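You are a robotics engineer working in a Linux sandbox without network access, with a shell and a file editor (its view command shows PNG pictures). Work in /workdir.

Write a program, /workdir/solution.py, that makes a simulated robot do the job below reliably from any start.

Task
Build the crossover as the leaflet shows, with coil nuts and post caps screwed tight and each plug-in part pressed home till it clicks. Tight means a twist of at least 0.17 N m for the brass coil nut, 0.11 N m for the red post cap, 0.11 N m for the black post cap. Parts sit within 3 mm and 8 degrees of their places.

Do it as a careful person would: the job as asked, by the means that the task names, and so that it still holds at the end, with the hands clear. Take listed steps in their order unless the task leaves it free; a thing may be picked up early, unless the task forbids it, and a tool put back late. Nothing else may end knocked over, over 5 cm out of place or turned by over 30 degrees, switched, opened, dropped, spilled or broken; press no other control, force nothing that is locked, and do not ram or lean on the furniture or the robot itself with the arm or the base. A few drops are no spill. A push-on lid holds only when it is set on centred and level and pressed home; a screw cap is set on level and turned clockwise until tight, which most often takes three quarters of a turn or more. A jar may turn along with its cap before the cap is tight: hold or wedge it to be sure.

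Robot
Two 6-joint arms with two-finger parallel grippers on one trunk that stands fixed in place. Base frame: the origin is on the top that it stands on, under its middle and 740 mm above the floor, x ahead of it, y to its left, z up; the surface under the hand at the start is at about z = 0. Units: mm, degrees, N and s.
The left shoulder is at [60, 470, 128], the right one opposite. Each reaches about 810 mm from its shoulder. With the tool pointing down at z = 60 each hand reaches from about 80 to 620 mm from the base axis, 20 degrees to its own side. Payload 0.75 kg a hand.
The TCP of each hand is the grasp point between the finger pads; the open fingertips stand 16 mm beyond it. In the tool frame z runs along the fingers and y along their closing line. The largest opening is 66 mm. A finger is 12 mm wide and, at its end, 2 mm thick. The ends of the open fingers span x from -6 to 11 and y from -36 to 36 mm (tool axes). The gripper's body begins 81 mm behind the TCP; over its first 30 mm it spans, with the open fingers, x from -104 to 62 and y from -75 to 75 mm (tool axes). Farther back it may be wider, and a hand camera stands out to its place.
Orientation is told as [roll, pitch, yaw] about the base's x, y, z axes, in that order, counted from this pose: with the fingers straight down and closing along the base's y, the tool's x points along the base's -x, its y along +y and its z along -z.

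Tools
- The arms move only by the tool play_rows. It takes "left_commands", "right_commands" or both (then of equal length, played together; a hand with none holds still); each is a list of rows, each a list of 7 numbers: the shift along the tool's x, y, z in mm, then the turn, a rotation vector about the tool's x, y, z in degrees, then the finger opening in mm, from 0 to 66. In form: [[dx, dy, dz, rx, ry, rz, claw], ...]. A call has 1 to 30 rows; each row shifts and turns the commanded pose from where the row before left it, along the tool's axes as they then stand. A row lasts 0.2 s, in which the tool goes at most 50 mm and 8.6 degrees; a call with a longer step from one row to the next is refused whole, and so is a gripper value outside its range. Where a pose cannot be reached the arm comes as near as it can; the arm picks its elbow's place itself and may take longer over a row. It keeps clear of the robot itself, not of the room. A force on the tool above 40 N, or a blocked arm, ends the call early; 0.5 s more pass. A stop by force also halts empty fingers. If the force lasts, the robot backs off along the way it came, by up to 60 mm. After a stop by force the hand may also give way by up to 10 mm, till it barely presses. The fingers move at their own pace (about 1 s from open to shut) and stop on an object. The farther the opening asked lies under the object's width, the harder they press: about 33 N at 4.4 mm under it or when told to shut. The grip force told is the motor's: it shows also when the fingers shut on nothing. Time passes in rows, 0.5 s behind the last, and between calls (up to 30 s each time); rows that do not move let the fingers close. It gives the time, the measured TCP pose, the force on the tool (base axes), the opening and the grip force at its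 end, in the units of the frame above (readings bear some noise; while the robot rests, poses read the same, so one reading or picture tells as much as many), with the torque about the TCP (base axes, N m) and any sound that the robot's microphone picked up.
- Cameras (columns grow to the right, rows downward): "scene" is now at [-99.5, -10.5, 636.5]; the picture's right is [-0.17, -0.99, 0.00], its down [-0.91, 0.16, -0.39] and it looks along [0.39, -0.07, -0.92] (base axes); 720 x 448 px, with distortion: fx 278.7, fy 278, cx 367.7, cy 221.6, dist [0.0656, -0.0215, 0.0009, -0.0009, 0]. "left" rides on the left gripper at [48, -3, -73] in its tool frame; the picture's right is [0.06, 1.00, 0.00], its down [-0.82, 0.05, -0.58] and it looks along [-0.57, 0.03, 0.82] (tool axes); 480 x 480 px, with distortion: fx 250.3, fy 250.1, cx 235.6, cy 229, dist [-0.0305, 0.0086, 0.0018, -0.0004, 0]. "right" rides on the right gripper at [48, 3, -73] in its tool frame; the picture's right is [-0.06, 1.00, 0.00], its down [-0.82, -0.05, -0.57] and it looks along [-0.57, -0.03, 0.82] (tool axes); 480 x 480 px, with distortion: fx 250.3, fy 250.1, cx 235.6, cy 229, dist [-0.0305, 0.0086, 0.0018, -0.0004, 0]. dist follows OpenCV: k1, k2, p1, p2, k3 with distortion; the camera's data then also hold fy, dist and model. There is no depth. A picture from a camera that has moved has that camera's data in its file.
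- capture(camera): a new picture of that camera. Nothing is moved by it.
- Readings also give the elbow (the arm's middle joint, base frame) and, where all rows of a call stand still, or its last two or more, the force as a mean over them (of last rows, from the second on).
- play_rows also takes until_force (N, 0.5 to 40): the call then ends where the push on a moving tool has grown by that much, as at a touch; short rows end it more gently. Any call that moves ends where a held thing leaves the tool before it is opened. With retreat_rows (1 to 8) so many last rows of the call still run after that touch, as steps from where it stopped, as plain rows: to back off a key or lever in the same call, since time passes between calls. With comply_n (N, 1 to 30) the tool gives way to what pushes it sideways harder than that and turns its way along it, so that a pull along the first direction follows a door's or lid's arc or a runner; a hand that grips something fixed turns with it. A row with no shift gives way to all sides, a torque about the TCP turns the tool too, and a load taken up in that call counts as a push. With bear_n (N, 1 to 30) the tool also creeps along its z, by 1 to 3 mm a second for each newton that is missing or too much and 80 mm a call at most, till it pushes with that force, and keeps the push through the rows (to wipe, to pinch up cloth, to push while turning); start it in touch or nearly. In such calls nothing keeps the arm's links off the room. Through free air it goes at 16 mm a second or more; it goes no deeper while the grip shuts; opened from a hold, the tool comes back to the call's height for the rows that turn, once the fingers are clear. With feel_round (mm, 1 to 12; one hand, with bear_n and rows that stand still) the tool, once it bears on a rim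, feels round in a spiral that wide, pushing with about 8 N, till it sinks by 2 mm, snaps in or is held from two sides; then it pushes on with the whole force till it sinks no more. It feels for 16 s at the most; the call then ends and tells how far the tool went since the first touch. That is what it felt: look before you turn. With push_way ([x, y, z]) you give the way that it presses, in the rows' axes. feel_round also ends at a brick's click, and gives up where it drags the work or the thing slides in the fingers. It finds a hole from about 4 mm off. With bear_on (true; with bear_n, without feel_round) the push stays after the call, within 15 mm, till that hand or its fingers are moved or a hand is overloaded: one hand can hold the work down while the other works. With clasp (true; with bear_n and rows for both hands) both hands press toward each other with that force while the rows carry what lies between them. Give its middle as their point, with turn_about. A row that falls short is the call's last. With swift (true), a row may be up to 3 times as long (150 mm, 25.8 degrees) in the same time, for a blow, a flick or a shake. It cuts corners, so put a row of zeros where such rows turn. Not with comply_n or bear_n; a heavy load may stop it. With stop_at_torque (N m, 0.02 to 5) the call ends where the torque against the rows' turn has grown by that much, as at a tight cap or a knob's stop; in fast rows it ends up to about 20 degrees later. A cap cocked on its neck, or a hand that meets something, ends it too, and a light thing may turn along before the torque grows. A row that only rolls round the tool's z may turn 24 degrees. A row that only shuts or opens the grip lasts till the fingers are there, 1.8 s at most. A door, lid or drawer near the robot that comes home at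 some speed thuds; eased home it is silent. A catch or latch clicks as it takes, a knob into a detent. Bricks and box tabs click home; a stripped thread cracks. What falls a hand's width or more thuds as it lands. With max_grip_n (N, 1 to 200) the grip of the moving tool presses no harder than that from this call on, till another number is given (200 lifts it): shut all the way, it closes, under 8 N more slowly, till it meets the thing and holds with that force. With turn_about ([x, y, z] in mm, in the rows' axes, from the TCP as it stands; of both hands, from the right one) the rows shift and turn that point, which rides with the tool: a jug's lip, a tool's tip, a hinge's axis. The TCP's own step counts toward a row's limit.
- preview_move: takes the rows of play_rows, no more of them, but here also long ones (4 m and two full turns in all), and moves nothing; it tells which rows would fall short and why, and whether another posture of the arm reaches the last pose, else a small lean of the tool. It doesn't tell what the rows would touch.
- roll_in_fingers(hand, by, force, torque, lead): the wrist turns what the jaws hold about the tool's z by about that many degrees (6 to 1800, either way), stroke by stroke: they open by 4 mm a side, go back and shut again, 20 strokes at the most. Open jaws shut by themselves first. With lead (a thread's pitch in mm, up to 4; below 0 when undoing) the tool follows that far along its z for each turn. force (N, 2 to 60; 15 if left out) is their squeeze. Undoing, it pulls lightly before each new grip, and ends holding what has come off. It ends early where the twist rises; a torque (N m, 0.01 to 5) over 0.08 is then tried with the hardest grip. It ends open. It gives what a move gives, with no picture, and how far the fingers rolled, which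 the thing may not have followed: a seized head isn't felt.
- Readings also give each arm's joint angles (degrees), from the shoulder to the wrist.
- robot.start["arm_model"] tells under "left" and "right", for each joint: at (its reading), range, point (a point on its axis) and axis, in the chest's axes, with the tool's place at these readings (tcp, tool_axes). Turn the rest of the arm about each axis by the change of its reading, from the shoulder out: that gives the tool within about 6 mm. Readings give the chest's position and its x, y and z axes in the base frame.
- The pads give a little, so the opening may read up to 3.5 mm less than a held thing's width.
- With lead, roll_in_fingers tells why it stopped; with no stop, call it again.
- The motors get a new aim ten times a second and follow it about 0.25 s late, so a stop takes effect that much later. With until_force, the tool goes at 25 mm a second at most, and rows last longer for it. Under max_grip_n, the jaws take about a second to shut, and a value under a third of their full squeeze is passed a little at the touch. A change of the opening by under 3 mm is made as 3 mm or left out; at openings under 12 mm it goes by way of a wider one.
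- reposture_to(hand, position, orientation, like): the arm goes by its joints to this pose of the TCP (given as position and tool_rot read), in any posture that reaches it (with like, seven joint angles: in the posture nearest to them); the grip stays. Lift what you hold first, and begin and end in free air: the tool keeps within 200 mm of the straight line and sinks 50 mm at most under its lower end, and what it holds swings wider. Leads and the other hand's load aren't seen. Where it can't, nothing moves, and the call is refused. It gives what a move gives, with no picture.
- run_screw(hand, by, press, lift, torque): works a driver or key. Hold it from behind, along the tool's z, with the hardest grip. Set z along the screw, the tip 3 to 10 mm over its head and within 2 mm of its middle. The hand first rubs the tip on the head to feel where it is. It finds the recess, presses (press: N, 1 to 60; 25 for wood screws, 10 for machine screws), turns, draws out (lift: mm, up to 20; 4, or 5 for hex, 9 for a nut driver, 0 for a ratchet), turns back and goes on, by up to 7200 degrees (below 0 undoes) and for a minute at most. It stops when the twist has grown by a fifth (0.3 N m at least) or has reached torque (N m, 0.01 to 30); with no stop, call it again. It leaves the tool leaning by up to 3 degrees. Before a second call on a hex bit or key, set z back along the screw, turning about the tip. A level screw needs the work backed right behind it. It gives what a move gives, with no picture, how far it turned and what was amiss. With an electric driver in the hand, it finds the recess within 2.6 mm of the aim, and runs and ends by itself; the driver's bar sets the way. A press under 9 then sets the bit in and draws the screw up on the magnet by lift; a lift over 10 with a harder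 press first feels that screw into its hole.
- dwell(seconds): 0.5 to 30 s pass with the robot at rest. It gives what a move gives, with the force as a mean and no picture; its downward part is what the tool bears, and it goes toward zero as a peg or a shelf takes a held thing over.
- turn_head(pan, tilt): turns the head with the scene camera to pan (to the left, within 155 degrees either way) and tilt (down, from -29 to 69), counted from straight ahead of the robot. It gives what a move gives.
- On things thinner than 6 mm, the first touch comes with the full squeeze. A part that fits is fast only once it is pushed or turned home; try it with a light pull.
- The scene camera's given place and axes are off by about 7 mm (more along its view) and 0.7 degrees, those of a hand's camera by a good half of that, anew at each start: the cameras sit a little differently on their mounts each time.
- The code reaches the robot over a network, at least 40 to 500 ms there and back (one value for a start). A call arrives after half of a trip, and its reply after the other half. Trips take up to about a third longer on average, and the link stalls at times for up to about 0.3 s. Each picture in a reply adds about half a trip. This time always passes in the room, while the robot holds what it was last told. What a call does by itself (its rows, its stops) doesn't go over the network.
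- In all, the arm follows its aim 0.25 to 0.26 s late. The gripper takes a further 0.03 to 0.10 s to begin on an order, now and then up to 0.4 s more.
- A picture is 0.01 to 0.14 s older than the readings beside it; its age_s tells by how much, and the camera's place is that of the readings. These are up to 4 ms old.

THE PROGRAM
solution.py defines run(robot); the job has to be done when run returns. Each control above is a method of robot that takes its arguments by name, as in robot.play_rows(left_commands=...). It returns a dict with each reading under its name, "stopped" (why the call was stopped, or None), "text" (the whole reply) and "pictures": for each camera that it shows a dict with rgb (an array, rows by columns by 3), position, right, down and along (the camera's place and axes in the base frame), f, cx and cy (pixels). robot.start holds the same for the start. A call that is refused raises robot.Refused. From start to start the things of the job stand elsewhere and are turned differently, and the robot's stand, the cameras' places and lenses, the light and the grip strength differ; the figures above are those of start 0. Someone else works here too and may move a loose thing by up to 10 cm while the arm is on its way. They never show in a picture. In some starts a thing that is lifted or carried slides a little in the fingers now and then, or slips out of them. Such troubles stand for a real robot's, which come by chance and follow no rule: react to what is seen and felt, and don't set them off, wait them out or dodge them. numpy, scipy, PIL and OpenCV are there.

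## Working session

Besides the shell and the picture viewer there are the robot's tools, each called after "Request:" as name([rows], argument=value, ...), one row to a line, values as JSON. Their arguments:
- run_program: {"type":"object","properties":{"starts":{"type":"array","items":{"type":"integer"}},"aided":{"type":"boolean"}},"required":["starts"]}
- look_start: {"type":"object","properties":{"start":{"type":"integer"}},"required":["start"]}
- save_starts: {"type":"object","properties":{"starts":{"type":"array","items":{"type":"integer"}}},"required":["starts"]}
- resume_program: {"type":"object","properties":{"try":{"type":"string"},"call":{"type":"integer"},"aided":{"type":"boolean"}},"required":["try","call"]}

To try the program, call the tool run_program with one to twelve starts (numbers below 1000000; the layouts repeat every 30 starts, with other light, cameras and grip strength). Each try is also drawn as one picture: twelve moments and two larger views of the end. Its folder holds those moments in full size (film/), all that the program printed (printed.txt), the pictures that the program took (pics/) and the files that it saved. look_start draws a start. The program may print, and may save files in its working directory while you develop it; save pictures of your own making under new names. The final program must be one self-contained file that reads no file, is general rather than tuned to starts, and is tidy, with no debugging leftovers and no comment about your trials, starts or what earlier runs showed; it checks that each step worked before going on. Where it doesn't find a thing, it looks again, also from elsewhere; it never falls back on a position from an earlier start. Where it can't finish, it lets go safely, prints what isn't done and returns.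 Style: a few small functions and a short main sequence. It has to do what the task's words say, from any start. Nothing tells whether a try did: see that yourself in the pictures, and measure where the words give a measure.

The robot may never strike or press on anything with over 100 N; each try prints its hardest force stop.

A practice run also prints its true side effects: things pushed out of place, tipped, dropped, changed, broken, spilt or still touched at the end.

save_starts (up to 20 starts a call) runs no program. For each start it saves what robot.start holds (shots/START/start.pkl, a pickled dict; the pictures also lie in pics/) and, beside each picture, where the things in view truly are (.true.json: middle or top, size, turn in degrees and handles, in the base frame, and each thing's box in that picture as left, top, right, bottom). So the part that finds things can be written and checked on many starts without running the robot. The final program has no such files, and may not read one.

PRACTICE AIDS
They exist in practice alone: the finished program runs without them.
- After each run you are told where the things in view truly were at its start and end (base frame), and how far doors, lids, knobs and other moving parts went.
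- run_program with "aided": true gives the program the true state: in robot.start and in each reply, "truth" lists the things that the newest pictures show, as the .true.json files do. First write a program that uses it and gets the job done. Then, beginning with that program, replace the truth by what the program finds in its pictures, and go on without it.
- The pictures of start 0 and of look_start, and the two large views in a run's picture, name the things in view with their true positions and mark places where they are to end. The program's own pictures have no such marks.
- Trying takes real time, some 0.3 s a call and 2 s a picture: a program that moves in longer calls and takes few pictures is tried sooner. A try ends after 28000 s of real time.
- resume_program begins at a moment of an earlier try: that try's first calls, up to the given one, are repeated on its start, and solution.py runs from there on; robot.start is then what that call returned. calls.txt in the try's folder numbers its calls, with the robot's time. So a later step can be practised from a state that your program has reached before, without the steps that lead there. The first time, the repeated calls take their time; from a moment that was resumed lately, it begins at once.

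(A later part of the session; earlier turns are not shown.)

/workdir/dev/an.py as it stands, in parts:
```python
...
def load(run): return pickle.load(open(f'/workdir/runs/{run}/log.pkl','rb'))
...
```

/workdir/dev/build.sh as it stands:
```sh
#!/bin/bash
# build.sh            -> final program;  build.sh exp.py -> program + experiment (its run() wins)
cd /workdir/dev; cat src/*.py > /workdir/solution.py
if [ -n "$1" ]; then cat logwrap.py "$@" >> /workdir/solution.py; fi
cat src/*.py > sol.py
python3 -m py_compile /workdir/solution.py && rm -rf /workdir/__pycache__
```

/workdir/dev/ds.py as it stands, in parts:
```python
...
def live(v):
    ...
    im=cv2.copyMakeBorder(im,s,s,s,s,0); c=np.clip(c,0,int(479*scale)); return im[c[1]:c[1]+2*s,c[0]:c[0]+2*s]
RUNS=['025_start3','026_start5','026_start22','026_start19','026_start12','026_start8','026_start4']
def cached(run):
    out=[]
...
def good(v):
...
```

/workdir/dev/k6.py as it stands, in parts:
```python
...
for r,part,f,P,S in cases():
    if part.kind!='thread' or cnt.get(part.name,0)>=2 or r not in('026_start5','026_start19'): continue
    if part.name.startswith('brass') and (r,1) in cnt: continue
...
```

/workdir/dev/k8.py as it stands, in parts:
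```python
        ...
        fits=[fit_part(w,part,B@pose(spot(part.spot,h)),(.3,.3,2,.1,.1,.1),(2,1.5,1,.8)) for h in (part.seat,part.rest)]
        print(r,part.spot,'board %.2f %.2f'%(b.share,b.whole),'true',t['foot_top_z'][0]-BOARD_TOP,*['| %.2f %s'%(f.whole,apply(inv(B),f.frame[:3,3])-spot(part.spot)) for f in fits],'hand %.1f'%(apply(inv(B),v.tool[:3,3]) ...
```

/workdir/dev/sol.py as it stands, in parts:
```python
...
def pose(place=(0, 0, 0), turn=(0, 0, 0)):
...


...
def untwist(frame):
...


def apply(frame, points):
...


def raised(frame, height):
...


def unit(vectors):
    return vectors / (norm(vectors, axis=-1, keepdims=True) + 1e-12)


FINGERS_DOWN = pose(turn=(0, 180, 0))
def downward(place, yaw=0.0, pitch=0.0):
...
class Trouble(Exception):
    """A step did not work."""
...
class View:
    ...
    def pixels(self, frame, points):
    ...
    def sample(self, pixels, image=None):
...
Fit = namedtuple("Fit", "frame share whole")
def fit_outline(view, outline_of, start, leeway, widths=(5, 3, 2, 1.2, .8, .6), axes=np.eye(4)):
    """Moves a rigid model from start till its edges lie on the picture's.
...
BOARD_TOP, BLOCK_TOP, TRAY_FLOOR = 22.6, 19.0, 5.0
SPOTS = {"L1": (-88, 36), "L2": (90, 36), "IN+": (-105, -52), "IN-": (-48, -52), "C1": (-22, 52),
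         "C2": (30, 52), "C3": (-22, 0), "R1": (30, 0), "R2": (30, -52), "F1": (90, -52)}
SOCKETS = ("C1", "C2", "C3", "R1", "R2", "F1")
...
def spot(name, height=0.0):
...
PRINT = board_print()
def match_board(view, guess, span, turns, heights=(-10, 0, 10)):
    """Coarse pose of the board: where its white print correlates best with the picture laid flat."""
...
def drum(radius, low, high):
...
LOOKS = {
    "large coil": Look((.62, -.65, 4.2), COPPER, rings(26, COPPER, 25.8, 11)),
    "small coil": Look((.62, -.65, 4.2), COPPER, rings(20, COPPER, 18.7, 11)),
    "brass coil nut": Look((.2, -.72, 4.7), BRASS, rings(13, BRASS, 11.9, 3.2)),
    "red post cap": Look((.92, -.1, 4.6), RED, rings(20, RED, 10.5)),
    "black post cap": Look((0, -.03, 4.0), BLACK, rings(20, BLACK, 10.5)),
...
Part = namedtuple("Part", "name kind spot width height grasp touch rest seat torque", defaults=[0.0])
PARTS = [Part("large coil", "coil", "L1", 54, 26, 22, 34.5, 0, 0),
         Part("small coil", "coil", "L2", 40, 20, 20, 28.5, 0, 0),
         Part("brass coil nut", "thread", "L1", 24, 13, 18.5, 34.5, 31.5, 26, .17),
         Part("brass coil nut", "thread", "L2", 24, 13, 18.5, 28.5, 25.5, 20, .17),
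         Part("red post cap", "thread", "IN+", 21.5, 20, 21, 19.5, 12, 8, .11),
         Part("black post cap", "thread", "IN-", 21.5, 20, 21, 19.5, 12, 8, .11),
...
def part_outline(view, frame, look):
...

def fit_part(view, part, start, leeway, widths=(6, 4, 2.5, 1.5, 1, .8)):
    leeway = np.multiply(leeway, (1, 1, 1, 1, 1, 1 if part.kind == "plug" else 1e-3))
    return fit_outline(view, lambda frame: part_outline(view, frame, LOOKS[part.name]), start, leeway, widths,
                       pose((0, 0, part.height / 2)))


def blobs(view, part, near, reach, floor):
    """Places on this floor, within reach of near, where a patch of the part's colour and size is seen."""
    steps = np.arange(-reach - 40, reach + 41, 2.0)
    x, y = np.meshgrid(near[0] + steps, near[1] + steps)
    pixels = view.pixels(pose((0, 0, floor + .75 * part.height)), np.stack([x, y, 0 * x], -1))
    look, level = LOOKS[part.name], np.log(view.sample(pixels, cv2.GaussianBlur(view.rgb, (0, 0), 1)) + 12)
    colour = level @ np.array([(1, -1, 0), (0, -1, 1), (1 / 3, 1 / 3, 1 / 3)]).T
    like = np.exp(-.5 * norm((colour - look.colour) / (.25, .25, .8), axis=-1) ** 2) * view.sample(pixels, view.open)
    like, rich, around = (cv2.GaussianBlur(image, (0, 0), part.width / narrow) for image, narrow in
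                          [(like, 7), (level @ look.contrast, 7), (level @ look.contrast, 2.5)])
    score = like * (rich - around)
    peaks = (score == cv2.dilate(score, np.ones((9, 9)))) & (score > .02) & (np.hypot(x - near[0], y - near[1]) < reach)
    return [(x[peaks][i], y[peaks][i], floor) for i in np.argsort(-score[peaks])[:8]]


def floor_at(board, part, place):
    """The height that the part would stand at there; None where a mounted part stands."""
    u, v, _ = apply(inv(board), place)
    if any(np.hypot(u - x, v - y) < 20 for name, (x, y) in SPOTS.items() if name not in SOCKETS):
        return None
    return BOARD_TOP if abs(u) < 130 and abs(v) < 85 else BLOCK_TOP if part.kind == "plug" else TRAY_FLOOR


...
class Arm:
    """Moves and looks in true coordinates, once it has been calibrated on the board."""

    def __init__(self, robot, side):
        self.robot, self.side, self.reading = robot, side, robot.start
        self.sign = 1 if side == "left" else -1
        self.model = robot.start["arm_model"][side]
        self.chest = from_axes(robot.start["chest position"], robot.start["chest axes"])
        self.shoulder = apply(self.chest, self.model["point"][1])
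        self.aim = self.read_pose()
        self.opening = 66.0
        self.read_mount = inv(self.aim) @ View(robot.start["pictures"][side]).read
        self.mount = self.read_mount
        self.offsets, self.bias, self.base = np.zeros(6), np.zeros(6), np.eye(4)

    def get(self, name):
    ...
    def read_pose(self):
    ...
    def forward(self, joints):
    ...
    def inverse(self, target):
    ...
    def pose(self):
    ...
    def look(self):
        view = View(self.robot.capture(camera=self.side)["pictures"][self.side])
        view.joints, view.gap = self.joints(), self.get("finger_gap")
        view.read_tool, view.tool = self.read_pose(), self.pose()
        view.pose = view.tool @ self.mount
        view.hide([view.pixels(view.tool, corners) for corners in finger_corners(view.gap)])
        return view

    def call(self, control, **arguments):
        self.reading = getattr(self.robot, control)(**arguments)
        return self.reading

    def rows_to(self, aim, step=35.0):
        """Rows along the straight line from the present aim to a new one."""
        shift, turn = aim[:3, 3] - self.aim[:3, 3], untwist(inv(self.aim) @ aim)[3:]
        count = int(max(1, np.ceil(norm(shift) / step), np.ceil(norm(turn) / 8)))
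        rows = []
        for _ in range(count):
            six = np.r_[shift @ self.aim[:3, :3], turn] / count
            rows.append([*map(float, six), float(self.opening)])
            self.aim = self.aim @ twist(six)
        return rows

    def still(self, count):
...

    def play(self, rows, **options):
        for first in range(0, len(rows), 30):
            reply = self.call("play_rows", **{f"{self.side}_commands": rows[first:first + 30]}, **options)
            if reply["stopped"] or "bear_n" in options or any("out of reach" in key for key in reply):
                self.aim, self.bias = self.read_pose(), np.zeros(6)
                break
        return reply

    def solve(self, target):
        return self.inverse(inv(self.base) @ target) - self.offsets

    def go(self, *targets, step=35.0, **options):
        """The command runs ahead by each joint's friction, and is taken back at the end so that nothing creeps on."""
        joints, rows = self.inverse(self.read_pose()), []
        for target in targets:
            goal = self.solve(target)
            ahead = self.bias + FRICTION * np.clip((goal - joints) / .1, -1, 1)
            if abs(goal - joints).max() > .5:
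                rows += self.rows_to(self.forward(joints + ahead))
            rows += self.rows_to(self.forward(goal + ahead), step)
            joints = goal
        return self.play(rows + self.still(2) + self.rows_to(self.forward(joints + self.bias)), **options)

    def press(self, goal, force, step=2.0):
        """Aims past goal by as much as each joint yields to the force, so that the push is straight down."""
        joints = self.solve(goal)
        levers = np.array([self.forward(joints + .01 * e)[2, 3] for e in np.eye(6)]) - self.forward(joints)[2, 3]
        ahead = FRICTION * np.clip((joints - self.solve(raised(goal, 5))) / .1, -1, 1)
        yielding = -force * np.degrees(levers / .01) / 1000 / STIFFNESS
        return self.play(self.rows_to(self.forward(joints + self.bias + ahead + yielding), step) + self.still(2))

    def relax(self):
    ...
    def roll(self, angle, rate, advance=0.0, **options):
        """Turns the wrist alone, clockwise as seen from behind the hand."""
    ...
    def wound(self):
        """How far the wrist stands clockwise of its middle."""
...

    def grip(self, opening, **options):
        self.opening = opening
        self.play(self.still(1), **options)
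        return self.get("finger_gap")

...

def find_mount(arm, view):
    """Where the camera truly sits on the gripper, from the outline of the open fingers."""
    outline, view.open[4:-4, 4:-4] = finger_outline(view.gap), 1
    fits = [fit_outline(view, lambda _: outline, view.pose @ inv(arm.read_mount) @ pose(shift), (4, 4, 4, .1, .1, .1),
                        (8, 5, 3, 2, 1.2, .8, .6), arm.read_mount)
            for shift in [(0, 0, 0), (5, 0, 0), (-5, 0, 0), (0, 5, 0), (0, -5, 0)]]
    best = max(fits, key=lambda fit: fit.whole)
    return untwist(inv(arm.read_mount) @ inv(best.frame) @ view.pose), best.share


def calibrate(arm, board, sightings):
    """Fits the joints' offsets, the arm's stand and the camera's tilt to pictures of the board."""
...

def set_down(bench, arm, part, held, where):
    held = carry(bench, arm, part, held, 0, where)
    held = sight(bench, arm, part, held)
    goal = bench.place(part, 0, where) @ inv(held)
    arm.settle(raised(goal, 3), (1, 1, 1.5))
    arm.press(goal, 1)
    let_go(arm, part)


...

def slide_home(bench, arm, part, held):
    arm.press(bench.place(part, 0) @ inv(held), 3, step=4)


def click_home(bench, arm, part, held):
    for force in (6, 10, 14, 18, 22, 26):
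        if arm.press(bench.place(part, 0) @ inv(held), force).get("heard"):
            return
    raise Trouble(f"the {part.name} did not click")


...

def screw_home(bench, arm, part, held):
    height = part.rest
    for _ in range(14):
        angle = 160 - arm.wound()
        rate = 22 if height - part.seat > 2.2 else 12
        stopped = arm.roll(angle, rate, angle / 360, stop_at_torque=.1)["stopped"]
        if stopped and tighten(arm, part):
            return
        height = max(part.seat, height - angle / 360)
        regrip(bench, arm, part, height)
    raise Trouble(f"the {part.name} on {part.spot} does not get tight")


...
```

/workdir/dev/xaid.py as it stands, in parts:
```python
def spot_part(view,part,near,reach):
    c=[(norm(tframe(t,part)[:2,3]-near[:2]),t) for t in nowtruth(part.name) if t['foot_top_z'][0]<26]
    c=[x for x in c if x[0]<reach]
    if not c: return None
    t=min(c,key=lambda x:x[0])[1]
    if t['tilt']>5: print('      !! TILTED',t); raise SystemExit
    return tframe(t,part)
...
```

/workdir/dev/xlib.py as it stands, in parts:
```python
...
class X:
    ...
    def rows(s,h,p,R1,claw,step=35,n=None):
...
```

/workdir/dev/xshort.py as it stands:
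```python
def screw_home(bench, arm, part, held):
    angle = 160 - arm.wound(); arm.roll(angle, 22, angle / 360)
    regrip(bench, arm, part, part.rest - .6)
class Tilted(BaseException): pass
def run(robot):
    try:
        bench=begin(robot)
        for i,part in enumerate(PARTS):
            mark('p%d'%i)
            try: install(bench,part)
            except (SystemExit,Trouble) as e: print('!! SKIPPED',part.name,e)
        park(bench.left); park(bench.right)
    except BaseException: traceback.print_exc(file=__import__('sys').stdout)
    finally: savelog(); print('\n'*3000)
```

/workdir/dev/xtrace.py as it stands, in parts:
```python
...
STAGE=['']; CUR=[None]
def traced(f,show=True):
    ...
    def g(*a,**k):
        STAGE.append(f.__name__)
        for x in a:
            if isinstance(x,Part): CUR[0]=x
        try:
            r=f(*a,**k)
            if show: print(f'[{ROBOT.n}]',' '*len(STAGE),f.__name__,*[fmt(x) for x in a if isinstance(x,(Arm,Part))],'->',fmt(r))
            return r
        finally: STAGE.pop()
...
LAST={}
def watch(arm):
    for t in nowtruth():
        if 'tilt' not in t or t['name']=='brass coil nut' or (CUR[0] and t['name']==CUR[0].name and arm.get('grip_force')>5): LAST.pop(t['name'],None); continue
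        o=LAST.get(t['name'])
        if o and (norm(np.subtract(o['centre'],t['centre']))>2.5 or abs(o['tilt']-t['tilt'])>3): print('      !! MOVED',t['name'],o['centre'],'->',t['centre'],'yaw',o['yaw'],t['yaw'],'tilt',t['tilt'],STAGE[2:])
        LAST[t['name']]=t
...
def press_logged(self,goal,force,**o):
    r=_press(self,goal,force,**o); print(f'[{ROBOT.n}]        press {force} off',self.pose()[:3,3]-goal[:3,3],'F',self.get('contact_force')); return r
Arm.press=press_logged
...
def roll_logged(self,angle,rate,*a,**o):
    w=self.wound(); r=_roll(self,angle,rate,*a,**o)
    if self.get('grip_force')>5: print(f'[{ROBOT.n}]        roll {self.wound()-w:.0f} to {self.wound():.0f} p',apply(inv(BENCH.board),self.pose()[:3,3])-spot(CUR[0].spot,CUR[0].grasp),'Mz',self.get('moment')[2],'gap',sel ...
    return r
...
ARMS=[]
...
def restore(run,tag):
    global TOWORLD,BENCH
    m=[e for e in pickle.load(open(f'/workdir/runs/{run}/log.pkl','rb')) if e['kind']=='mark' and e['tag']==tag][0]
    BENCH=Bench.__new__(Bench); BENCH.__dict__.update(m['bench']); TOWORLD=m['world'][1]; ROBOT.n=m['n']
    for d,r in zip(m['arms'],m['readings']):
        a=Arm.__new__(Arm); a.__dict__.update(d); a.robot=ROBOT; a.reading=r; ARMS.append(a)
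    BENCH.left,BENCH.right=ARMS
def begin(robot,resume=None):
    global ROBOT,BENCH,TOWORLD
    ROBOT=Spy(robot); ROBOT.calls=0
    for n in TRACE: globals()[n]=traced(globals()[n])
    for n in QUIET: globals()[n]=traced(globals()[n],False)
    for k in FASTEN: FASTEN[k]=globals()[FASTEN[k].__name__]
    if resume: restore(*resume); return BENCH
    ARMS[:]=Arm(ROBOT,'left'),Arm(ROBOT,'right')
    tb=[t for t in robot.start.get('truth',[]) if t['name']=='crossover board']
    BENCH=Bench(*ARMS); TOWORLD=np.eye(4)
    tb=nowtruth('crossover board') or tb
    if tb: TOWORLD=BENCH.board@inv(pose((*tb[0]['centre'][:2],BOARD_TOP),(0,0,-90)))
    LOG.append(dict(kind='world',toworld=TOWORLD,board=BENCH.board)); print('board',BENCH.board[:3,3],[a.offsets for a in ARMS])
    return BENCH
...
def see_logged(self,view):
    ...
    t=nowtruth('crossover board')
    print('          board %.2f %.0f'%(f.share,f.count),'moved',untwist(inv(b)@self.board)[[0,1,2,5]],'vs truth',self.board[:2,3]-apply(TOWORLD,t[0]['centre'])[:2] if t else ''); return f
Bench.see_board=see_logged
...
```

```bash
cd /workdir/dev; cp -r src src_v1; python3 - <<'E'
import re
p='src/35_parts.py'; s=open(p).read()
s=s.replace('''Part("brass coil nut", "thread", "L1", 24, 13, 18.5, 34.5, 31.5, 26, .17)''','''Part("brass coil nut", "thread", "L1", 24, 13, 18.5, 34.5, 31.5, 25, .17)''')
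s=s.replace('''28.5, 25.5, 20, .17)''','''28.5, 25.5, 19, .17)''').replace('19.5, 12, 8, .11','19.5, 12, 7.5, .11')
s=s[:s.index('def fit_part(')]+'''def fit_part(view, part, starts, leeway, widths=(6, 4, 2.5, 1.5, 1, .8)):
    """The best of the fits that begin at these frames."""
    leeway = np.multiply(leeway, (1, 1, 1, 1, 1, 1 if part.kind == "plug" else 1e-3))
    fits = [fit_outline(view, lambda frame: part_outline(view, frame, LOOKS[part.name]), start, leeway, widths,
                        pose((0, 0, part.height / 2))) for start in starts]
    return max(fits, key=lambda fit: fit.whole, default=Fit(None, 0.0, 0.0))


'''+s[s.index('def blobs('):s.index('def floor_at(')]+'''def floor_at(view, board, part, place):
    """The height that the part would stand at there; None where a part may be mounted already."""
    u, v, _ = apply(inv(board), place)
    if any(np.hypot(u - x, v - y) < 20 for name, (x, y) in SPOTS.items() if name not in SOCKETS):
        return None
    if abs(u) < 130 and abs(v) < 85:
        return BOARD_TOP
    if part.kind == "plug":
        return BLOCK_TOP
    around = view.sample(view.pixels(pose(place), drum(part.width / 2 + 8, 0, 0))[None])[0] + 12
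    return TRAY_FLOOR if np.median(around[:, 2] / around[:, 0]) > 1.35 else 0


def spot_part(view, board, part):
    """The best fit of a loose part of this kind in the picture."""
    floors, yaws = ([BLOCK_TOP], (50, 70, 90, 110, 130)) if part.kind == "plug" else ([0, TRAY_FLOOR, BOARD_TOP], [0])
    starts = [pose(place, (0, 0, yaw)) for floor in floors for place in blobs(view, part, view.tool[:2, 3], 200, floor)
              if floor_at(view, board, part, place) == floor for yaw in yaws]
    return fit_part(view, part, starts, (6, 6, .5, .2, .2, 12))


'''
open(p,'w').write(s)

p='src/40_arm.py'; s=open(p).read()
s=s.replace('''        self.mount = self.read_mount
        self.offsets, self.bias, self.base = np.zeros(6), np.zeros(6), np.eye(4)
''','''        self.held = self.origin = None
        self.clicked = False
        self.forget()

    def forget(self):
        self.mount, self.base = self.read_mount, np.eye(4)
        self.offsets, self.bias = np.zeros(6), np.zeros(6)
''')
s=s.replace('''    """Moves and looks in true coordinates, once it has been calibrated on the board."""''','''    """Moves and looks in true coordinates, once it has been calibrated on the board.

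    held is the gripped part's pose in the hand; origin is where it was taken from, as long as it is loose."""''')
s=s[:s.index('    def call(self')]+s[s.index('    def rows_to('):]
s=s[:s.index('    def play(self')]+'''    def play(self, rows, **options):
        """Tells whether the torque asked for was met. Any other stop is a trouble."""
        for first in range(0, len(rows), 30):
            self.reading = self.robot.play_rows(**{f"{self.side}_commands": rows[first:first + 30]}, **options)
            self.clicked |= any(sound in str(self.reading.get("heard")) for sound in ("snap", "click"))
            stop = self.reading["stopped"] or next((key for key in self.reading if "out of reach" in key), None)
            if stop:
                self.aim, self.bias = self.read_pose(), np.zeros(6)
                if "torque grew" in stop:
                    return True
                raise Trouble(stop)
        return False

'''+s[s.index('    def solve('):]
s=s.replace('''    def go(self, *targets, step=35.0, **options):''','''    def go(self, *targets, step=35.0):''')
s=s.replace('''        return self.play(rows + self.still(2) + self.rows_to(self.forward(joints + self.bias)), **options)''','''        self.play(rows + self.still(2) + self.rows_to(self.forward(joints + self.bias)))''')
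s=s.replace('''        return self.play(self.rows_to(self.forward(joints + self.bias + ahead + yielding), step) + self.still(2))''','''        self.play(self.rows_to(self.forward(joints + self.bias + ahead + yielding), step) + self.still(2))''')
s=s[:s.index('    def grip(self')]+'''    def grip(self, opening):
        self.opening = opening
        self.play(self.still(1))

    def settle(self, goal, within, tries=10):
        """In free air: goes on correcting till the readings say that the hand is at the goal."""
        for _ in range(tries):
            if (abs(goal[:3, 3] - self.pose()[:3, 3]) < within).all():
                return
            self.bias = self.bias + .6 * (self.solve(goal) - self.inverse(self.read_pose()))
            self.go(goal)
            if norm(goal[:3, 3] - self.pose()[:3, 3]) > 4 and abs(self.bias).max() > 2:
                self.bias = np.zeros(6)
                raise Trouble(f"something is in the way of the {self.side} hand")


'''+s[s.index('def find_mount('):]
open(p,'w').write(s)
E
cat > src/50_setup.py <<'E'
# ---------------------------------------------------------------- moving about

CLEAR = 78.0
LEANS = sorted(range(-21, 19, 3), key=abs)


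def strain(arm, target):
    """By how many mm the pose overstretches the arm, or swings the right elbow out to the wall beside it."""
    wrist = apply(inv(arm.base) @ target, (0, 0, -200)) - arm.shoulder
    rise = np.arctan2(wrist[2], norm(wrist[:2])) + np.arccos(min(1, norm(wrist) / 606))
    swing = 303 * np.cos(rise) * unit(wrist[:2])[1]
    return max(0, norm(wrist) - 590, -28 - swing if arm.side == "right" else 0)


def eased(arm, target):
    """The pose, leant toward or away from the shoulder as far as it takes to be free of strain."""
    place = target[:3, 3]
    across = unit(np.cross((0, 0, 1), place - arm.shoulder))
    return min((pose(place, lean * across) @ pose(-place) @ target for lean in LEANS), key=lambda at: strain(arm, at))


def above(arm, frame, level):
    return eased(arm, raised(frame, max(0, level - frame[2, 3])))


def travel(arm, target, level=CLEAR + 20):
    """Up, across at a level where the TCP clears everything, and down."""
    if strain(arm, target) > 10:
        raise Trouble(f"the {arm.side} hand cannot reach {np.round(target[:3, 3])}")
    arm.go(above(arm, arm.pose(), level), above(arm, target, level), target, step=30)


def park(arm):
    target = downward((270, arm.sign * 300, 170))
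    if norm(arm.pose()[:3, 3] - target[:3, 3]) > 40:
        travel(arm, target, 130)


# ---------------------------------------------------------------- finding the board and calibrating on it

def sight_board(view, guess, span, turn):
    start = match_board(view, guess, span, range(-turn, turn + 1, 3))
    fit = fit_outline(view, lambda _: PRINT, start, (10, 10, 10, 4, 4, 4))
    return fit.frame if fit.share > .5 and fit.whole > .22 else None


def find_board(arm):
    for x, y in [(260, 50), (200, 50), (320, 50), (260, 150), (260, -20)]:
        travel(arm, eased(arm, downward((x, arm.sign * y, 200), 0, 20)))
        board = sight_board(arm.look(), pose((290, 0, BOARD_TOP), (0, 0, -90)), 130, 30)
        if board is not None:
            return board
    raise Trouble("the board was not found")


def survey_board(arm, board):
    """Looks at the board from several sides and calibrates the arm on it. Tells whether the pictures agree."""
    sightings, guess = [], board
    for x, y, z, yaw, pitch in [(20, 50, 140, 0, 20), (60, 70, 110, 0, 0), (20, 60, 110, -45, 10),
                                (-10, 30, 110, -90, 15), (-30, 0, 110, -90, -5), (-10, 100, 120, -45, 30)]:
        place = np.array([board[0, 3] + x, board[1, 3] + arm.sign * y, z])
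        targets = [downward(place + back * unit(arm.shoulder - place), arm.sign * yaw, pitch)
                   for back in range(0, 200, 10)]
        arm.go(min(targets, key=lambda target: strain(arm, target)))
        view = arm.look()
        seen = sight_board(view, guess, 30, 15)
        if seen is not None:
            sightings.append((view, inv(seen) @ view.pose))
            guess = seen
    park(arm)
    return len(sightings) >= 4 and calibrate(arm, board, sightings) < 2.5


class Bench:
    """Both arms, calibrated, and where the board was last seen."""

    def __init__(self, left, right):
        self.left, self.right = left, right
        park(right)
        for _ in range(3):
            left.forget()
            right.forget()
            self.board = pose((*find_board(left)[:2, 3], BOARD_TOP), (0, 0, -90))
            if survey_board(left, self.board) and survey_board(right, self.board):
                return
        raise Trouble("the arms could not be calibrated on the board")

    def other(self, arm):
        return self.right if arm is self.left else self.left

    def see_board(self, view):
        """Follows the board, which stands loose."""
        fit = fit_outline(view, lambda _: PRINT, self.board, (3, 3, .5, .2, .2, 1))
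        if fit.share < .42 or fit.whole < .04:
            self.board_lost = True
            raise Trouble("the board is not where it was")
        self.board = fit.frame

    def place(self, part, height, where=None):
        """The part's frame, at this height over its spot or over another place on the board."""
        place = (*(where or SPOTS[part.spot]), height)
        return self.board @ pose(place, (0, 0, 180 if part.kind == "plug" else 90))


E
cat src/[1-5]*.py > sol.py; cat > k9.py <<'E'
from ds import *
A=[];rng=np.random.default_rng(0)
for r in RUNS[:5]:
  for v in cached(r):
    if v.part and ('sight' in v.tag or 'regrip' in v.tag) and good(v):
        w=live(v); f=fit_outline(w,lambda _:PRINT,v.board,(3,3,.5,.2,.2,1)); row=[f.share,f.whole]
        for d in (3,6,10,30):
            a=rng.uniform(0,6.28); g=fit_outline(w,lambda _:PRINT,v.board@pose((d*np.cos(a),d*np.sin(a),0),(0,0,rng.normal()*d/6)),(3,3,.5,.2,.2,1)); row+=[g.share,norm(apply(g.frame,spot(v.part.spot))-apply(f.frame,spot(v.part.spot)))]
        A.append(row)
A=np.array(A); print(len(A),np.percentile(A[:,0],[0,5,50]),np.percentile(A[:,1],[0,5,50]))
for j,d in enumerate((3,6,10,30)):
    s,e=A[:,2+2*j],A[:,3+2*j]; bad=e>1; print(d,bad.mean(),np.percentile(s[bad],[50,90,100]) if bad.any() else '')
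E
python3 k9.py
```

```text
186 [0.49 0.52 0.68] [0.1  0.14 0.28]
3 0.0 
6 0.1989247311827957 [0.3  0.37 0.45]
10 0.9354838709677419 [0.24 0.32 0.39]
30 1.0 [0.14 0.2  0.3 ]
```

```bash
cd /workdir/dev; python3 - <<'E'
p='src/50_setup.py'; s=open(p).read()
s=s.replace('''            self.board_lost = True
''','')
s=s.replace('''    def place(self''','''    def refind_board(self, arm):
        park(self.other(arm))
        travel(arm, eased(arm, downward((*self.board[:2, 3] + (-10, arm.sign * 50), 170), 0, 15)))
        seen = sight_board(arm.look(), self.board, 120, 30)
        if seen is not None:
            self.board = upright(seen, BOARD_TOP)

    def place(self''')
open(p,'w').write(s)
p='src/10_geometry.py'; s=open(p).read()
s=s.replace('''def unit(''','''def upright(frame, height):
    return pose((*frame[:2, 3], height), (0, 0, np.degrees(np.arctan2(frame[1, 0], frame[0, 0]))))


def unit(''')
open(p,'w').write(s)
E
cat > src/60_handling.py <<'E'
# ---------------------------------------------------------------- finding and picking up

def look_outs(bench, first):
    """Poses from which the arms see first a tray, then the board, then the other tray."""
    second = bench.other(first)
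    for arm, aside in [(first, 270), (first, 70), (second, 70), (second, 270)]:
        for x, y in [(0, 0), (70, 0), (-70, 0), (0, 80), (0, -80)]:
            target = eased(arm, downward((*bench.board[:2, 3] + (x - 15, arm.sign * (aside + y)), 140), 0, 10))
            if strain(arm, target) == 0:
                yield arm, target


def search(bench, part):
    """Gives the arm that sees the loose part, and the part's frame."""
    sightings = []
    for arm, target in look_outs(bench, bench.right if part.kind == "plug" else bench.left):
        park(bench.other(arm))
        arm.opening = 66
        travel(arm, target)
        sightings.append((arm, spot_part(arm.look(), bench.board, part)))
        if sightings[-1][1].whole > .68:
            break
    arm, fit = max(sightings, key=lambda sighting: sighting[1].whole)
    if fit.whole < .5:
        raise Trouble(f"the {part.name} was not found")
    return arm, fit.frame


def choose_hold(bench, arm, part, frame):
    """The hand's pose on the part: upright, but for a plug-in as leant as it takes to reach it and its sockets."""
    holds = [downward((0, 0, part.grasp), 0, lean) for lean in (LEANS if part.kind == "plug" else [0])]
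    ends = raised(frame, 22), bench.place(part, 22)
    return min(holds, key=lambda hold: max(strain(arm, end @ hold) for end in ends))


def refit(arm, part, frame):
    starts = [pose((x, y, 0)) @ frame for x, y in [(0, 0), (5, 0), (-5, 0), (0, 5), (0, -5)]]
    fit = fit_part(arm.look(), part, starts, (4, 4, .3, .2, .2, 5))
    if fit.whole < .48:
        raise Trouble(f"the {part.name} is no longer where it was")
    return upright(fit.frame, frame[2, 3])


def centred(held):
    """The jaws centre a part and square it up; only its place and lean along them are left open."""
    return pose((held[0, 3], 0, held[2, 3]), (0, np.degrees(np.arctan2(held[0, 2], held[2, 2])), 0))


def holds(arm, part):
    return arm.opening == 0 and -4.5 < arm.get("finger_gap") - part.width < 2.5


def check_grip(arm, part):
    if not holds(arm, part):
        raise Trouble(f"the {part.name} is not in the fingers")


def grasp(bench, arm, part, frame):
    """Comes down on the part in stages, with a new look at each, and grips it."""
    park(bench.other(arm))
    hold = choose_hold(bench, arm, part, frame)
    arm.opening = min(66, part.width + 20)
    travel(arm, eased(arm, raised(frame @ hold, 55)))
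    frame = refit(arm, part, frame)
    for height, within in [(part.height + 2, (1.5, 1.5, 3)), (0, (.7, .7, 1))]:
        goal = eased(arm, raised(frame @ hold, height)) if height else frame @ hold
        arm.go(goal, step=12)
        arm.settle(goal, within, 6)
        frame = refit(arm, part, frame)
    arm.grip(0)
    arm.held, arm.clicked = centred(inv(arm.pose()) @ frame), False
    check_grip(arm, part)


def pick(bench, arm, part, frame):
    grasp(bench, arm, part, frame)
    arm.origin = arm.pose() @ arm.held
    arm.go(raised(arm.pose(), 18), step=5)
    check_grip(arm, part)


def let_go(arm, part):
    arm.relax()
    arm.grip(max(arm.opening, min(66, part.width + 18)))
    arm.origin = None


def withdraw(arm, part):
    """Opens the hand, lifts it clear and unwinds the wrist."""
    let_go(arm, part)
    if arm.pose()[2, 3] < CLEAR + 20:
        arm.go(eased(arm, raised(arm.pose(), 45)), step=12)
    if abs(arm.wound() + arm.sign * 50) > 110:
        arm.roll(-arm.sign * 50 - arm.wound(), 24)


# ---------------------------------------------------------------- carrying and putting down

NUDGES = [(0, 0), (0, 0), (1.5, 0), (-1.5, 0), (0, 1.5), (0, -1.5), (2.8, 0), (-2.8, 0),
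          (1.6, 1.6), (-1.6, -1.6), (1.6, -1.6), (-1.6, 1.6)]


def sight(arm, part):
    """Takes a picture, and follows the part if it has slid in the fingers."""
    check_grip(arm, part)
    view = arm.look()
    starts = [raised(view.tool @ arm.held, -drop) for drop in (0, 4, 8)]
    fit = fit_part(view, part, starts, (.8, .3, 3, .2, 3, .3), (3, 2, 1.5, 1, .8))
    held = centred(inv(view.tool) @ fit.frame)
    slide = untwist(inv(arm.held) @ held)
    if fit.whole > .35 and (norm(slide[:3]) > 3.5 or abs(slide[4]) > 6):
        arm.held = held
    return view


def carry(arm, part, frame):
    """Brings the held part over this frame, high enough to clear the others."""
    level = CLEAR + part.grasp + (12 if part.kind == "plug" else 0)
    target = frame @ inv(arm.held)
    travel(arm, above(arm, raised(target, 15), level), level)
    return sight(arm, part)


def slip_in(arm, goal, depth):
    """Lowers the hand lightly from just above goal. If it does not sink by this depth, lifts it again."""
    arm.settle(raised(goal, 2.5), (.4, .4, 1))
    arm.press(raised(goal, -depth - 1), 3)
    if arm.pose()[2, 3] < goal[2, 3] - depth / 2:
        return True
    arm.relax()
    arm.go(raised(goal, 4), step=4)
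    return False


def set_down(arm, part, frame):
    """Stands the part at this frame; a plug-in goes back into its holes."""
    plug = part.kind == "plug"
    carry(arm, part, frame)
    goal = frame @ inv(arm.held)
    arm.go(raised(goal, 18 if plug else 6), step=12)
    if not plug:
        arm.settle(raised(goal, 3), (1, 1, 1.5))
    elif not any(slip_in(arm, pose((*nudge, part.touch)) @ goal, 6) for nudge in NUDGES):
        raise Trouble(f"the {part.name} does not go back into its holes")
    arm.press(goal, 1, step=3)
    withdraw(arm, part)


def engage(bench, arm, part):
    """Lowers the part till it slips on to its stud or into its sockets."""
    bench.see_board(carry(arm, part, bench.place(part, part.touch)))
    arm.go(bench.place(part, part.touch + 6) @ inv(arm.held), step=12)
    for nudge in NUDGES:
        bench.see_board(sight(arm, part))
        goal = bench.place(part, part.touch) @ pose((*nudge, 0)) @ inv(arm.held)
        if slip_in(arm, goal, min(6, part.touch - part.rest)):
            arm.origin = None
            return check_grip(arm, part)
    raise Trouble(f"the {part.name} does not go on to {part.spot}")


# ---------------------------------------------------------------- fastening

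def height_on_spot(bench, arm, part):
    """How high the part is seen to sit on its spot; None if it is not seen there."""
    view = arm.look()
    bench.see_board(view)
    starts = [bench.place(part, height) for height in np.unique(np.linspace(part.seat, part.rest, 4))]
    fit = fit_part(view, part, starts, (.3, .3, 2, .1, .1, .5), (2, 1.5, 1, .8))
    return apply(inv(bench.board), fit.frame[:3, 3])[2] if fit.whole > .42 else None


def slide_home(bench, arm, part):
    arm.press(bench.place(part, 0) @ inv(arm.held), 3, step=4)


def click_home(bench, arm, part):
    for force in (6, 10, 14, 18, 22, 26):
        if not arm.clicked:
            arm.press(bench.place(part, 0) @ inv(arm.held), force)
    if not arm.clicked:
        raise Trouble(f"the {part.name} did not click")


def regrip(bench, arm, part):
    """Winds the open hand back and takes a new, centred grip. Gives the part's height."""
    let_go(arm, part)
    arm.roll(-160 - arm.wound(), 24)
    height = height_on_spot(bench, arm, part)
    if height is None:
        raise Trouble(f"the {part.name} is not on {part.spot}")
    place = bench.place(part, height + part.grasp)[:3, 3]
    arm.settle(pose(place) @ pose(turn=untwist(upright(arm.pose() @ FINGERS_DOWN, 0))[3:]) @ FINGERS_DOWN, (.7, .7, 1.5), 6)
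    arm.grip(0)
    check_grip(arm, part)
    return height


def tighten(arm, part):
    """Turns on in small steps till the wrist feels clearly more twist than the part needs."""
    twists = []
    while len(twists) < 14 and arm.wound() < 168:
        arm.roll(2.5, 2.5)
        twists.append(arm.get("moment")[2])
        if len(twists) > 1 and twists[-1] > part.torque + .14 and twists[-2] > part.torque + .04:
            return True
    return len(twists) == 14 and min(twists[-4:]) > part.torque + .07


def screw_home(bench, arm, part):
    aslant = abs(arm.held[0, 3]) > 2.5 or abs(arm.held[0, 2]) > .06
    height = regrip(bench, arm, part) if aslant else part.rest
    for _ in range(14):
        angle, nearly_home = 160 - arm.wound(), height - part.seat < 2.2
        if arm.roll(angle, 12 if nearly_home else 22, angle / 360, stop_at_torque=.1):
            if nearly_home and tighten(arm, part):
                return
        height = regrip(bench, arm, part)
    raise Trouble(f"the {part.name} on {part.spot} does not get tight")


E
cat > src/70_main.py <<'E'
# ---------------------------------------------------------------- the job

FASTEN = {"coil": slide_home, "thread": screw_home, "plug": click_home}
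HANDOVERS = [(-45, -10), (-25, -18), (0, -26), (25, -26)]


def fetch(bench, owner, part, yaw):
    """Gets the part into the owner's hand; if only the other hand reaches it, by way of a free place on the board."""
    arm, frame = search(bench, part)
    frame = upright(frame, frame[2, 3]) @ pose(turn=(0, 0, 0 if part.kind == "plug" else yaw))
    if arm is not owner:
        pick(bench, arm, part, frame)
        frame = min((bench.place(part, 0, where) for where in HANDOVERS),
                    key=lambda at: max(strain(each, raised(at, 65) @ FINGERS_DOWN) for each in (arm, owner)))
        set_down(arm, part, frame)
    pick(bench, owner, part, frame)


def inspect(bench, arm, part):
    """Looks at the part's spot from above. Gives the part's height there, or None."""
    arm.opening = 66
    frame = bench.place(part, part.seat)
    travel(arm, eased(arm, raised(frame @ choose_hold(bench, arm, part, frame), 45)))
    return height_on_spot(bench, arm, part)


def free_hands(bench, part):
    """Puts back what a hand still carries, and lifts both hands clear."""
    for arm in (bench.left, bench.right):
        if arm.origin is not None and holds(arm, part):
            set_down(arm, part, arm.origin)
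        withdraw(arm, part)


def install(bench, part):
    owner = bench.left if SPOTS[part.spot][0] < -40 else bench.right
    for attempt, yaw in enumerate((0, 0, -45, 45, -80, 0)):
        try:
            height = None
            if attempt:
                free_hands(bench, part)
                bench.refind_board(owner)
                height = inspect(bench, owner, part)
            if height is None:
                fetch(bench, owner, part, yaw)
                engage(bench, owner, part)
            elif part.kind != "thread" and height < part.seat + 2.5:
                return True
            else:
                grasp(bench, owner, part, bench.place(part, height))
            FASTEN[part.kind](bench, owner, part)
            withdraw(owner, part)
            height = height_on_spot(bench, owner, part)
            if height is None or height < part.seat + 2.5:
                return True
        except Trouble as trouble:
            print(f"Trying again: {trouble}.")
    return False


def run(robot):
    left, right, todo = Arm(robot, "left"), Arm(robot, "right"), list(PARTS)
    try:
        bench = Bench(left, right)
        while todo and install(bench, todo[0]):
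            todo.pop(0)
        if todo:
            free_hands(bench, todo[0])
        park(left)
        park(right)
    except (Trouble, robot.Refused) as trouble:
        print(f"Stopped: {trouble}.")
    print("Not done: " + ", ".join(f"{part.name} on {part.spot}" for part in todo) if todo else "The crossover is built.")
E
cat > logwrap.py <<'E'

import pickle, time, functools, traceback, sys
np.set_printoptions(precision=2, suppress=True, linewidth=200)
LOG = []; STAGE=['']; CUR=[None]; ARMS=[]; BENCH=None; TOWORLD=np.eye(4); LAST={}
class Spy:
    def __init__(self, robot):
        self._r = robot; self.start = robot.start; self.Refused = robot.Refused; self.last_truth = robot.start.get("truth"); self.n = 0
    def __getattr__(self, name):
        f = getattr(self._r, name)
        def g(**k):
            r = f(**k); self.n += 1
            if r.get("truth"): self.last_truth = r["truth"]
            if name != "capture":
                LOG.append(dict(kind=name, n=self.n, args=k, stage='/'.join(STAGE[2:]), reply={a: b for a, b in r.items() if a not in ("pictures", "truth", "text")}))
                x=[l for l in r["text"].split("\n") if l and not l.startswith(("clock", "left_", "right_", "chest", "head", "left joints", "right joints"))]
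                if r['stopped'] or x: print(f'[{self.n}]      ** {STAGE[-1]}',x)
            return r
        return g
def savelog(): pickle.dump(LOG, open("log.pkl", "wb"))
def nowtruth(name=None): return [t for t in ROBOT.last_truth or [] if name is None or t['name']==name]
def tfr(t,part):
    c=apply(TOWORLD,t['centre']); z=np.mean(t['foot_top_z'])-part.height/2+(6 if part.kind=='plug' else 0)
    return pose((c[0],c[1],z),(0,0,t['yaw']%180 if part.kind=='plug' else 0))
def vs_truth(part,frame):
    T=nowtruth(part.name)
    if not T or frame is None: return ''
    t=min(T,key=lambda t:norm(tfr(t,part)[:3,3]-frame[:3,3])); f=tfr(t,part); d=frame[:3,3]-f[:3,3]
    return 'err %s'%np.round(d,1)+(' yaw %.0f'%(untwist(frame)[5]-untwist(f)[5]) if part.kind=='plug' else '')+' tilt %s'%t.get('tilt')
def fmt(x):
    if isinstance(x,np.ndarray) and x.shape==(4,4): return str(np.round(untwist(x),1))
    if isinstance(x,Part): return x.name+'/'+x.spot
    if isinstance(x,Fit): return 'fit %.2f %.2f '%(x.share,x.whole)+fmt(x.frame)
    if isinstance(x,Arm): return x.side[0]
    if isinstance(x,(Bench,View)): return ''
    if isinstance(x,tuple): return ' '.join(map(fmt,x))
    return str(np.round(x,1)) if isinstance(x,(np.ndarray,float)) else str(x)
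def traced(f,show=True):
    @functools.wraps(f)
    def g(*a,**k):
        STAGE.append(f.__name__)
        for x in a:
            if isinstance(x,Part): CUR[0]=x
        try:
            if f.__name__=='install': mark(a[1].spot+a[1].kind)
            r=f(*a,**k)
            if show: print(f'[{ROBOT.n}]',' '*len(STAGE),f.__name__,*[fmt(x) for x in a if isinstance(x,(Arm,Part))],'->',fmt(r),*([fmt(a[1].held)] if f.__name__=='grasp' else []))
            return r
        finally: STAGE.pop()
    return g
_look=Arm.look
def look_logged(self):
    v=_look(self)
    LOG.append(dict(kind='view',side=self.side,view={k:x for k,x in v.__dict__.items() if k not in('rgb','open')},tag='/'.join(STAGE[2:]),clock=self.reading['clock'],truth=ROBOT.last_truth,mount=self.mount,
        part=tuple(CUR[0] or ()),n=ROBOT.n,board=BENCH.board if BENCH and hasattr(BENCH,'board') else None,held=self.held))
    for t in nowtruth():
        if 'tilt' not in t or t['name']=='brass coil nut' or (CUR[0] and t['name']==CUR[0].name and self.get('grip_force')>5): LAST.pop(t['name'],None); continue
        o=LAST.get(t['name'])
        if o and (norm(np.subtract(o['centre'],t['centre']))>2.5 or abs(o['tilt']-t['tilt'])>3): print('      !! MOVED',t['name'],o['centre'],'->',t['centre'],'yaw',o['yaw'],t['yaw'],'tilt',t['tilt'],STAGE[2:])
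        LAST[t['name']]=t
    return v
Arm.look=look_logged
_fit_part=fit_part
def fit_part(view,part,starts,*a):
    f=_fit_part(view,part,starts,*a); x=''
    if STAGE[-1]=='sight':
        arm=[m for m in ARMS if m.opening==0][0]; x='slide '+fmt(inv(arm.held)@centred(inv(view.tool)@f.frame))+' held '+vs_truth(part,view.tool@arm.held)+' gap %.1f'%view.gap
    else: x=vs_truth(part,f.frame)
    print(f'[{ROBOT.n}]          {STAGE[-1]} whole %.2f'%f.whole,x); LOG.append(dict(kind='fit',stage=STAGE[-1],part=tuple(part),fit=tuple(f),n=ROBOT.n)); return f
_press=Arm.press
def press_logged(self,goal,force,**o):
    r=_press(self,goal,force,**o); print(f'[{ROBOT.n}]        press {force} off',self.pose()[:3,3]-goal[:3,3],'F',self.get('contact_force')); return r
Arm.press=press_logged
_roll=Arm.roll
def roll_logged(self,angle,rate,*a,**o):
    w=self.wound(); r=_roll(self,angle,rate,*a,**o)
    if self.get('grip_force')>5: print(f'[{ROBOT.n}]        roll {self.wound()-w:.0f} to {self.wound():.0f} p',apply(inv(BENCH.board),self.pose()[:3,3])-spot(CUR[0].spot,CUR[0].grasp),'Mz',self.get('moment')[2],'gap',self.get('finger_gap'),self.get('grip_force'))
    return r
Arm.roll=roll_logged
def mark(tag):
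    LOG.append(dict(kind='mark',tag=tag,n=ROBOT.n,arms=[{k:(v.copy() if hasattr(v,'copy') else v) for k,v in a.__dict__.items() if k not in('robot','reading')} for a in ARMS[:2]],world=(BENCH.board,TOWORLD),
        bench={k:v for k,v in BENCH.__dict__.items() if k not in('left','right')},
        readings=[{k:v for k,v in a.reading.items() if k not in('pictures','truth')} for a in ARMS[:2]])); print('MARK',tag,ROBOT.n,'t=%.0f'%max(a.reading['clock'] for a in ARMS))
def restore(run,tag):
    global TOWORLD,BENCH
    m=[e for e in pickle.load(open(f'/workdir/runs/{run}/log.pkl','rb')) if e['kind']=='mark' and e['tag']==tag][0]
    BENCH=Bench.__new__(Bench); BENCH.__dict__.update(m['bench']); TOWORLD=m['world'][1]; ROBOT.n=m['n']
    for d,r in zip(m['arms'],m['readings']):
        a=Arm.__new__(Arm); a.__dict__.update(d); a.robot=ROBOT; a.reading=r; ARMS.append(a)
    BENCH.left,BENCH.right=ARMS; return BENCH
_bench=Bench.__init__
def bench_logged(self,left,right):
    global BENCH,TOWORLD
    ARMS[:]=left,right; BENCH=self; _bench(self,left,right)
    tb=nowtruth('crossover board') or [t for t in ROBOT.start.get('truth') or [] if t['name']=='crossover board']
    if tb: TOWORLD=self.board@inv(pose((*tb[0]['centre'][:2],BOARD_TOP),(0,0,-90)))
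    LOG.append(dict(kind='world',toworld=TOWORLD,board=self.board)); print('board',self.board[:3,3],[a.offsets for a in ARMS])
Bench.__init__=bench_logged
_see=Bench.see_board
def see_logged(self,view):
    b=self.board; f=fit_outline(view, lambda _: PRINT, self.board, (3, 3, .5, .2, .2, 1)); t=nowtruth('crossover board'); d=untwist(inv(b)@f.frame)[[0,1,2,5]]
    if f.share<.55 or norm(d)>1.2: print('          board %.2f %.2f'%(f.share,f.whole),'moved',d,'vs truth',f.frame[:2,3]-apply(TOWORLD,t[0]['centre'])[:2] if t else '')
    _see(self,view)
Bench.see_board=see_logged
TRACE=['search','grasp','engage','set_down','tighten','install','height_on_spot','calibrate','free_hands','slip_in']
QUIET=['carry','sight','regrip','screw_home','click_home','slide_home','let_go','travel','refit','pick','withdraw','inspect']
def begin(robot):
    global ROBOT
    ROBOT=Spy(robot)
    for n in TRACE: globals()[n]=traced(globals()[n])
    for n in QUIET: globals()[n]=traced(globals()[n],False)
    for k in FASTEN: FASTEN[k]=globals()[FASTEN[k].__name__]
    return ROBOT
_run=run
def run(robot):
    try: _run(begin(robot))
    except BaseException: traceback.print_exc(file=sys.stdout)
    finally: savelog(); print('\n'*3000)
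E
echo "" > xnone.py; mkdir -p old; mv xtrace.py xaid.py xshort.py old/; ./build.sh xnone.py; python3 -m pyflakes sol.py 2>&1 | head
```

```text
python3.13: No module named pyflakes
```

```bash
cd /workdir/dev; python3 - <<'E'
from an import *
for r in ['025_start3','026_start19']:
    L=load(r); print(np.round([abs(a['bias']).max() for e in L if e['kind']=='mark' for a in e['arms']],2)); del L
def sub(p,a,b):
    s=open(p).read(); assert a in s,(p,a); open(p,'w').write(s.replace(a,b))
sub('src/10_geometry.py','''def upright(frame, height):
    return pose((*frame[:2, 3], height), (0, 0, np.degrees(np.arctan2(frame[1, 0], frame[0, 0]))))
''','''def yaw_of(frame):
    return np.degrees(np.arctan2(-frame[0, 1], frame[1, 1]))


def upright(frame, height):
    return pose((*frame[:2, 3], height), (0, 0, yaw_of(frame)))
''')
p='src/60_handling.py'
sub(p,'''    place = bench.place(part, height + part.grasp)[:3, 3]
    arm.settle(pose(place) @ pose(turn=untwist(upright(arm.pose() @ FINGERS_DOWN, 0))[3:]) @ FINGERS_DOWN, (.7, .7, 1.5), 6)
''','''    arm.settle(downward(bench.place(part, height + part.grasp + 1)[:3, 3], yaw_of(arm.pose())), (.7, .7, 1.5), 6)
''')
sub(p,'''    return arm, fit.frame
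''','''    floor = min((0, TRAY_FLOOR, BLOCK_TOP, BOARD_TOP), key=lambda height: abs(height - fit.frame[2, 3]))
    return arm, upright(fit.frame, floor)
''')
sub(p,'arm.opening = min(66, part.width + 20)','arm.opening = gape(part)')
sub(p,'max(arm.opening, min(66, part.width + 18))','max(arm.opening, gape(part))')
sub(p,'''def holds(arm, part):''','''def gape(part):
    return min(66, part.width + 19)


def holds(arm, part):''')
sub(p,'''    holds = [downward(''','''    choices = [downward(''')
sub(p,'return min(holds, key','return min(choices, key')
sub(p,'''            arm.origin = None
            return check_grip(arm, part)
''','''            arm.origin = None
            return
''')
p='src/70_main.py'
sub(p,'''    frame = upright(frame, frame[2, 3]) @ pose(turn=(0, 0, 0 if part.kind == "plug" else yaw))
''','''    if part.kind != "plug":
        frame = pose(frame[:3, 3], (0, 0, yaw))
''')
sub(p,'arm.opening = 66','arm.opening = gape(part)')
sub(p,'(0, 0, -45, 45, -80, 0)','(0, 0, -45, 45, -80, 0, -45, 45)')
sub('src/40_arm.py','''            self.go(goal)
            if norm(goal[:3, 3] - self.pose()[:3, 3]) > 4 and abs(self.bias).max() > 2:
                self.bias = np.zeros(6)
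                raise Trouble(f"something is in the way of the {self.side} hand")
''','''            if abs(self.bias).max() > 1.8:
                self.bias = np.zeros(6)
                raise Trouble(f"something is in the way of the {self.side} hand")
            self.go(goal)
''')
E
cat > lint.py <<'E'
import ast,builtins,symtable,sys
src=open('/workdir/dev/sol.py').read(); t=symtable.symtable(src,'s','exec'); top={s.get_name() for s in t.get_symbols() if s.is_assigned() or s.is_imported() or s.is_namespace()}; used=set()
def walk(t):
    for s in t.get_symbols():
        if s.is_referenced() and (s.is_global() or t.get_type()=='module'):
            used.add(s.get_name())
            if s.get_name() not in top and not hasattr(builtins,s.get_name()): print('undefined',s.get_name(),'in',t.get_name())
    for c in t.get_children(): walk(c)
walk(t); print('unused',top-used); print('long',[i+1 for i,l in enumerate(src.split('\n')) if len(l)>120],len(src.split('\n')),'lines')
E
./build.sh xnone.py; python3 lint.py
```

```text
[0.   0.   0.56 0.   0.33 0.5  0.   0.5  1.42 0.   0.   0.   0.   0.
 0.   0.76 0.   1.04 0.   0.73 0.   1.07 0.   0.86]
[0.   0.   0.29 0.   1.25 0.54 0.79 0.54 1.27 0.16 0.55 0.16 0.6  0.16
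 0.6  1.32 0.6  0.33 0.6  0.9  0.6  0.61 0.6  0.77]
unused {'run'}
long [954] 955 lines
```

```bash
cd /workdir/dev; sed -i 's/abs(self.bias).max() > 1.8/abs(self.bias).max() > 2.3/' src/40_arm.py; ./build.sh xnone.py
```

```text
(no output)
```

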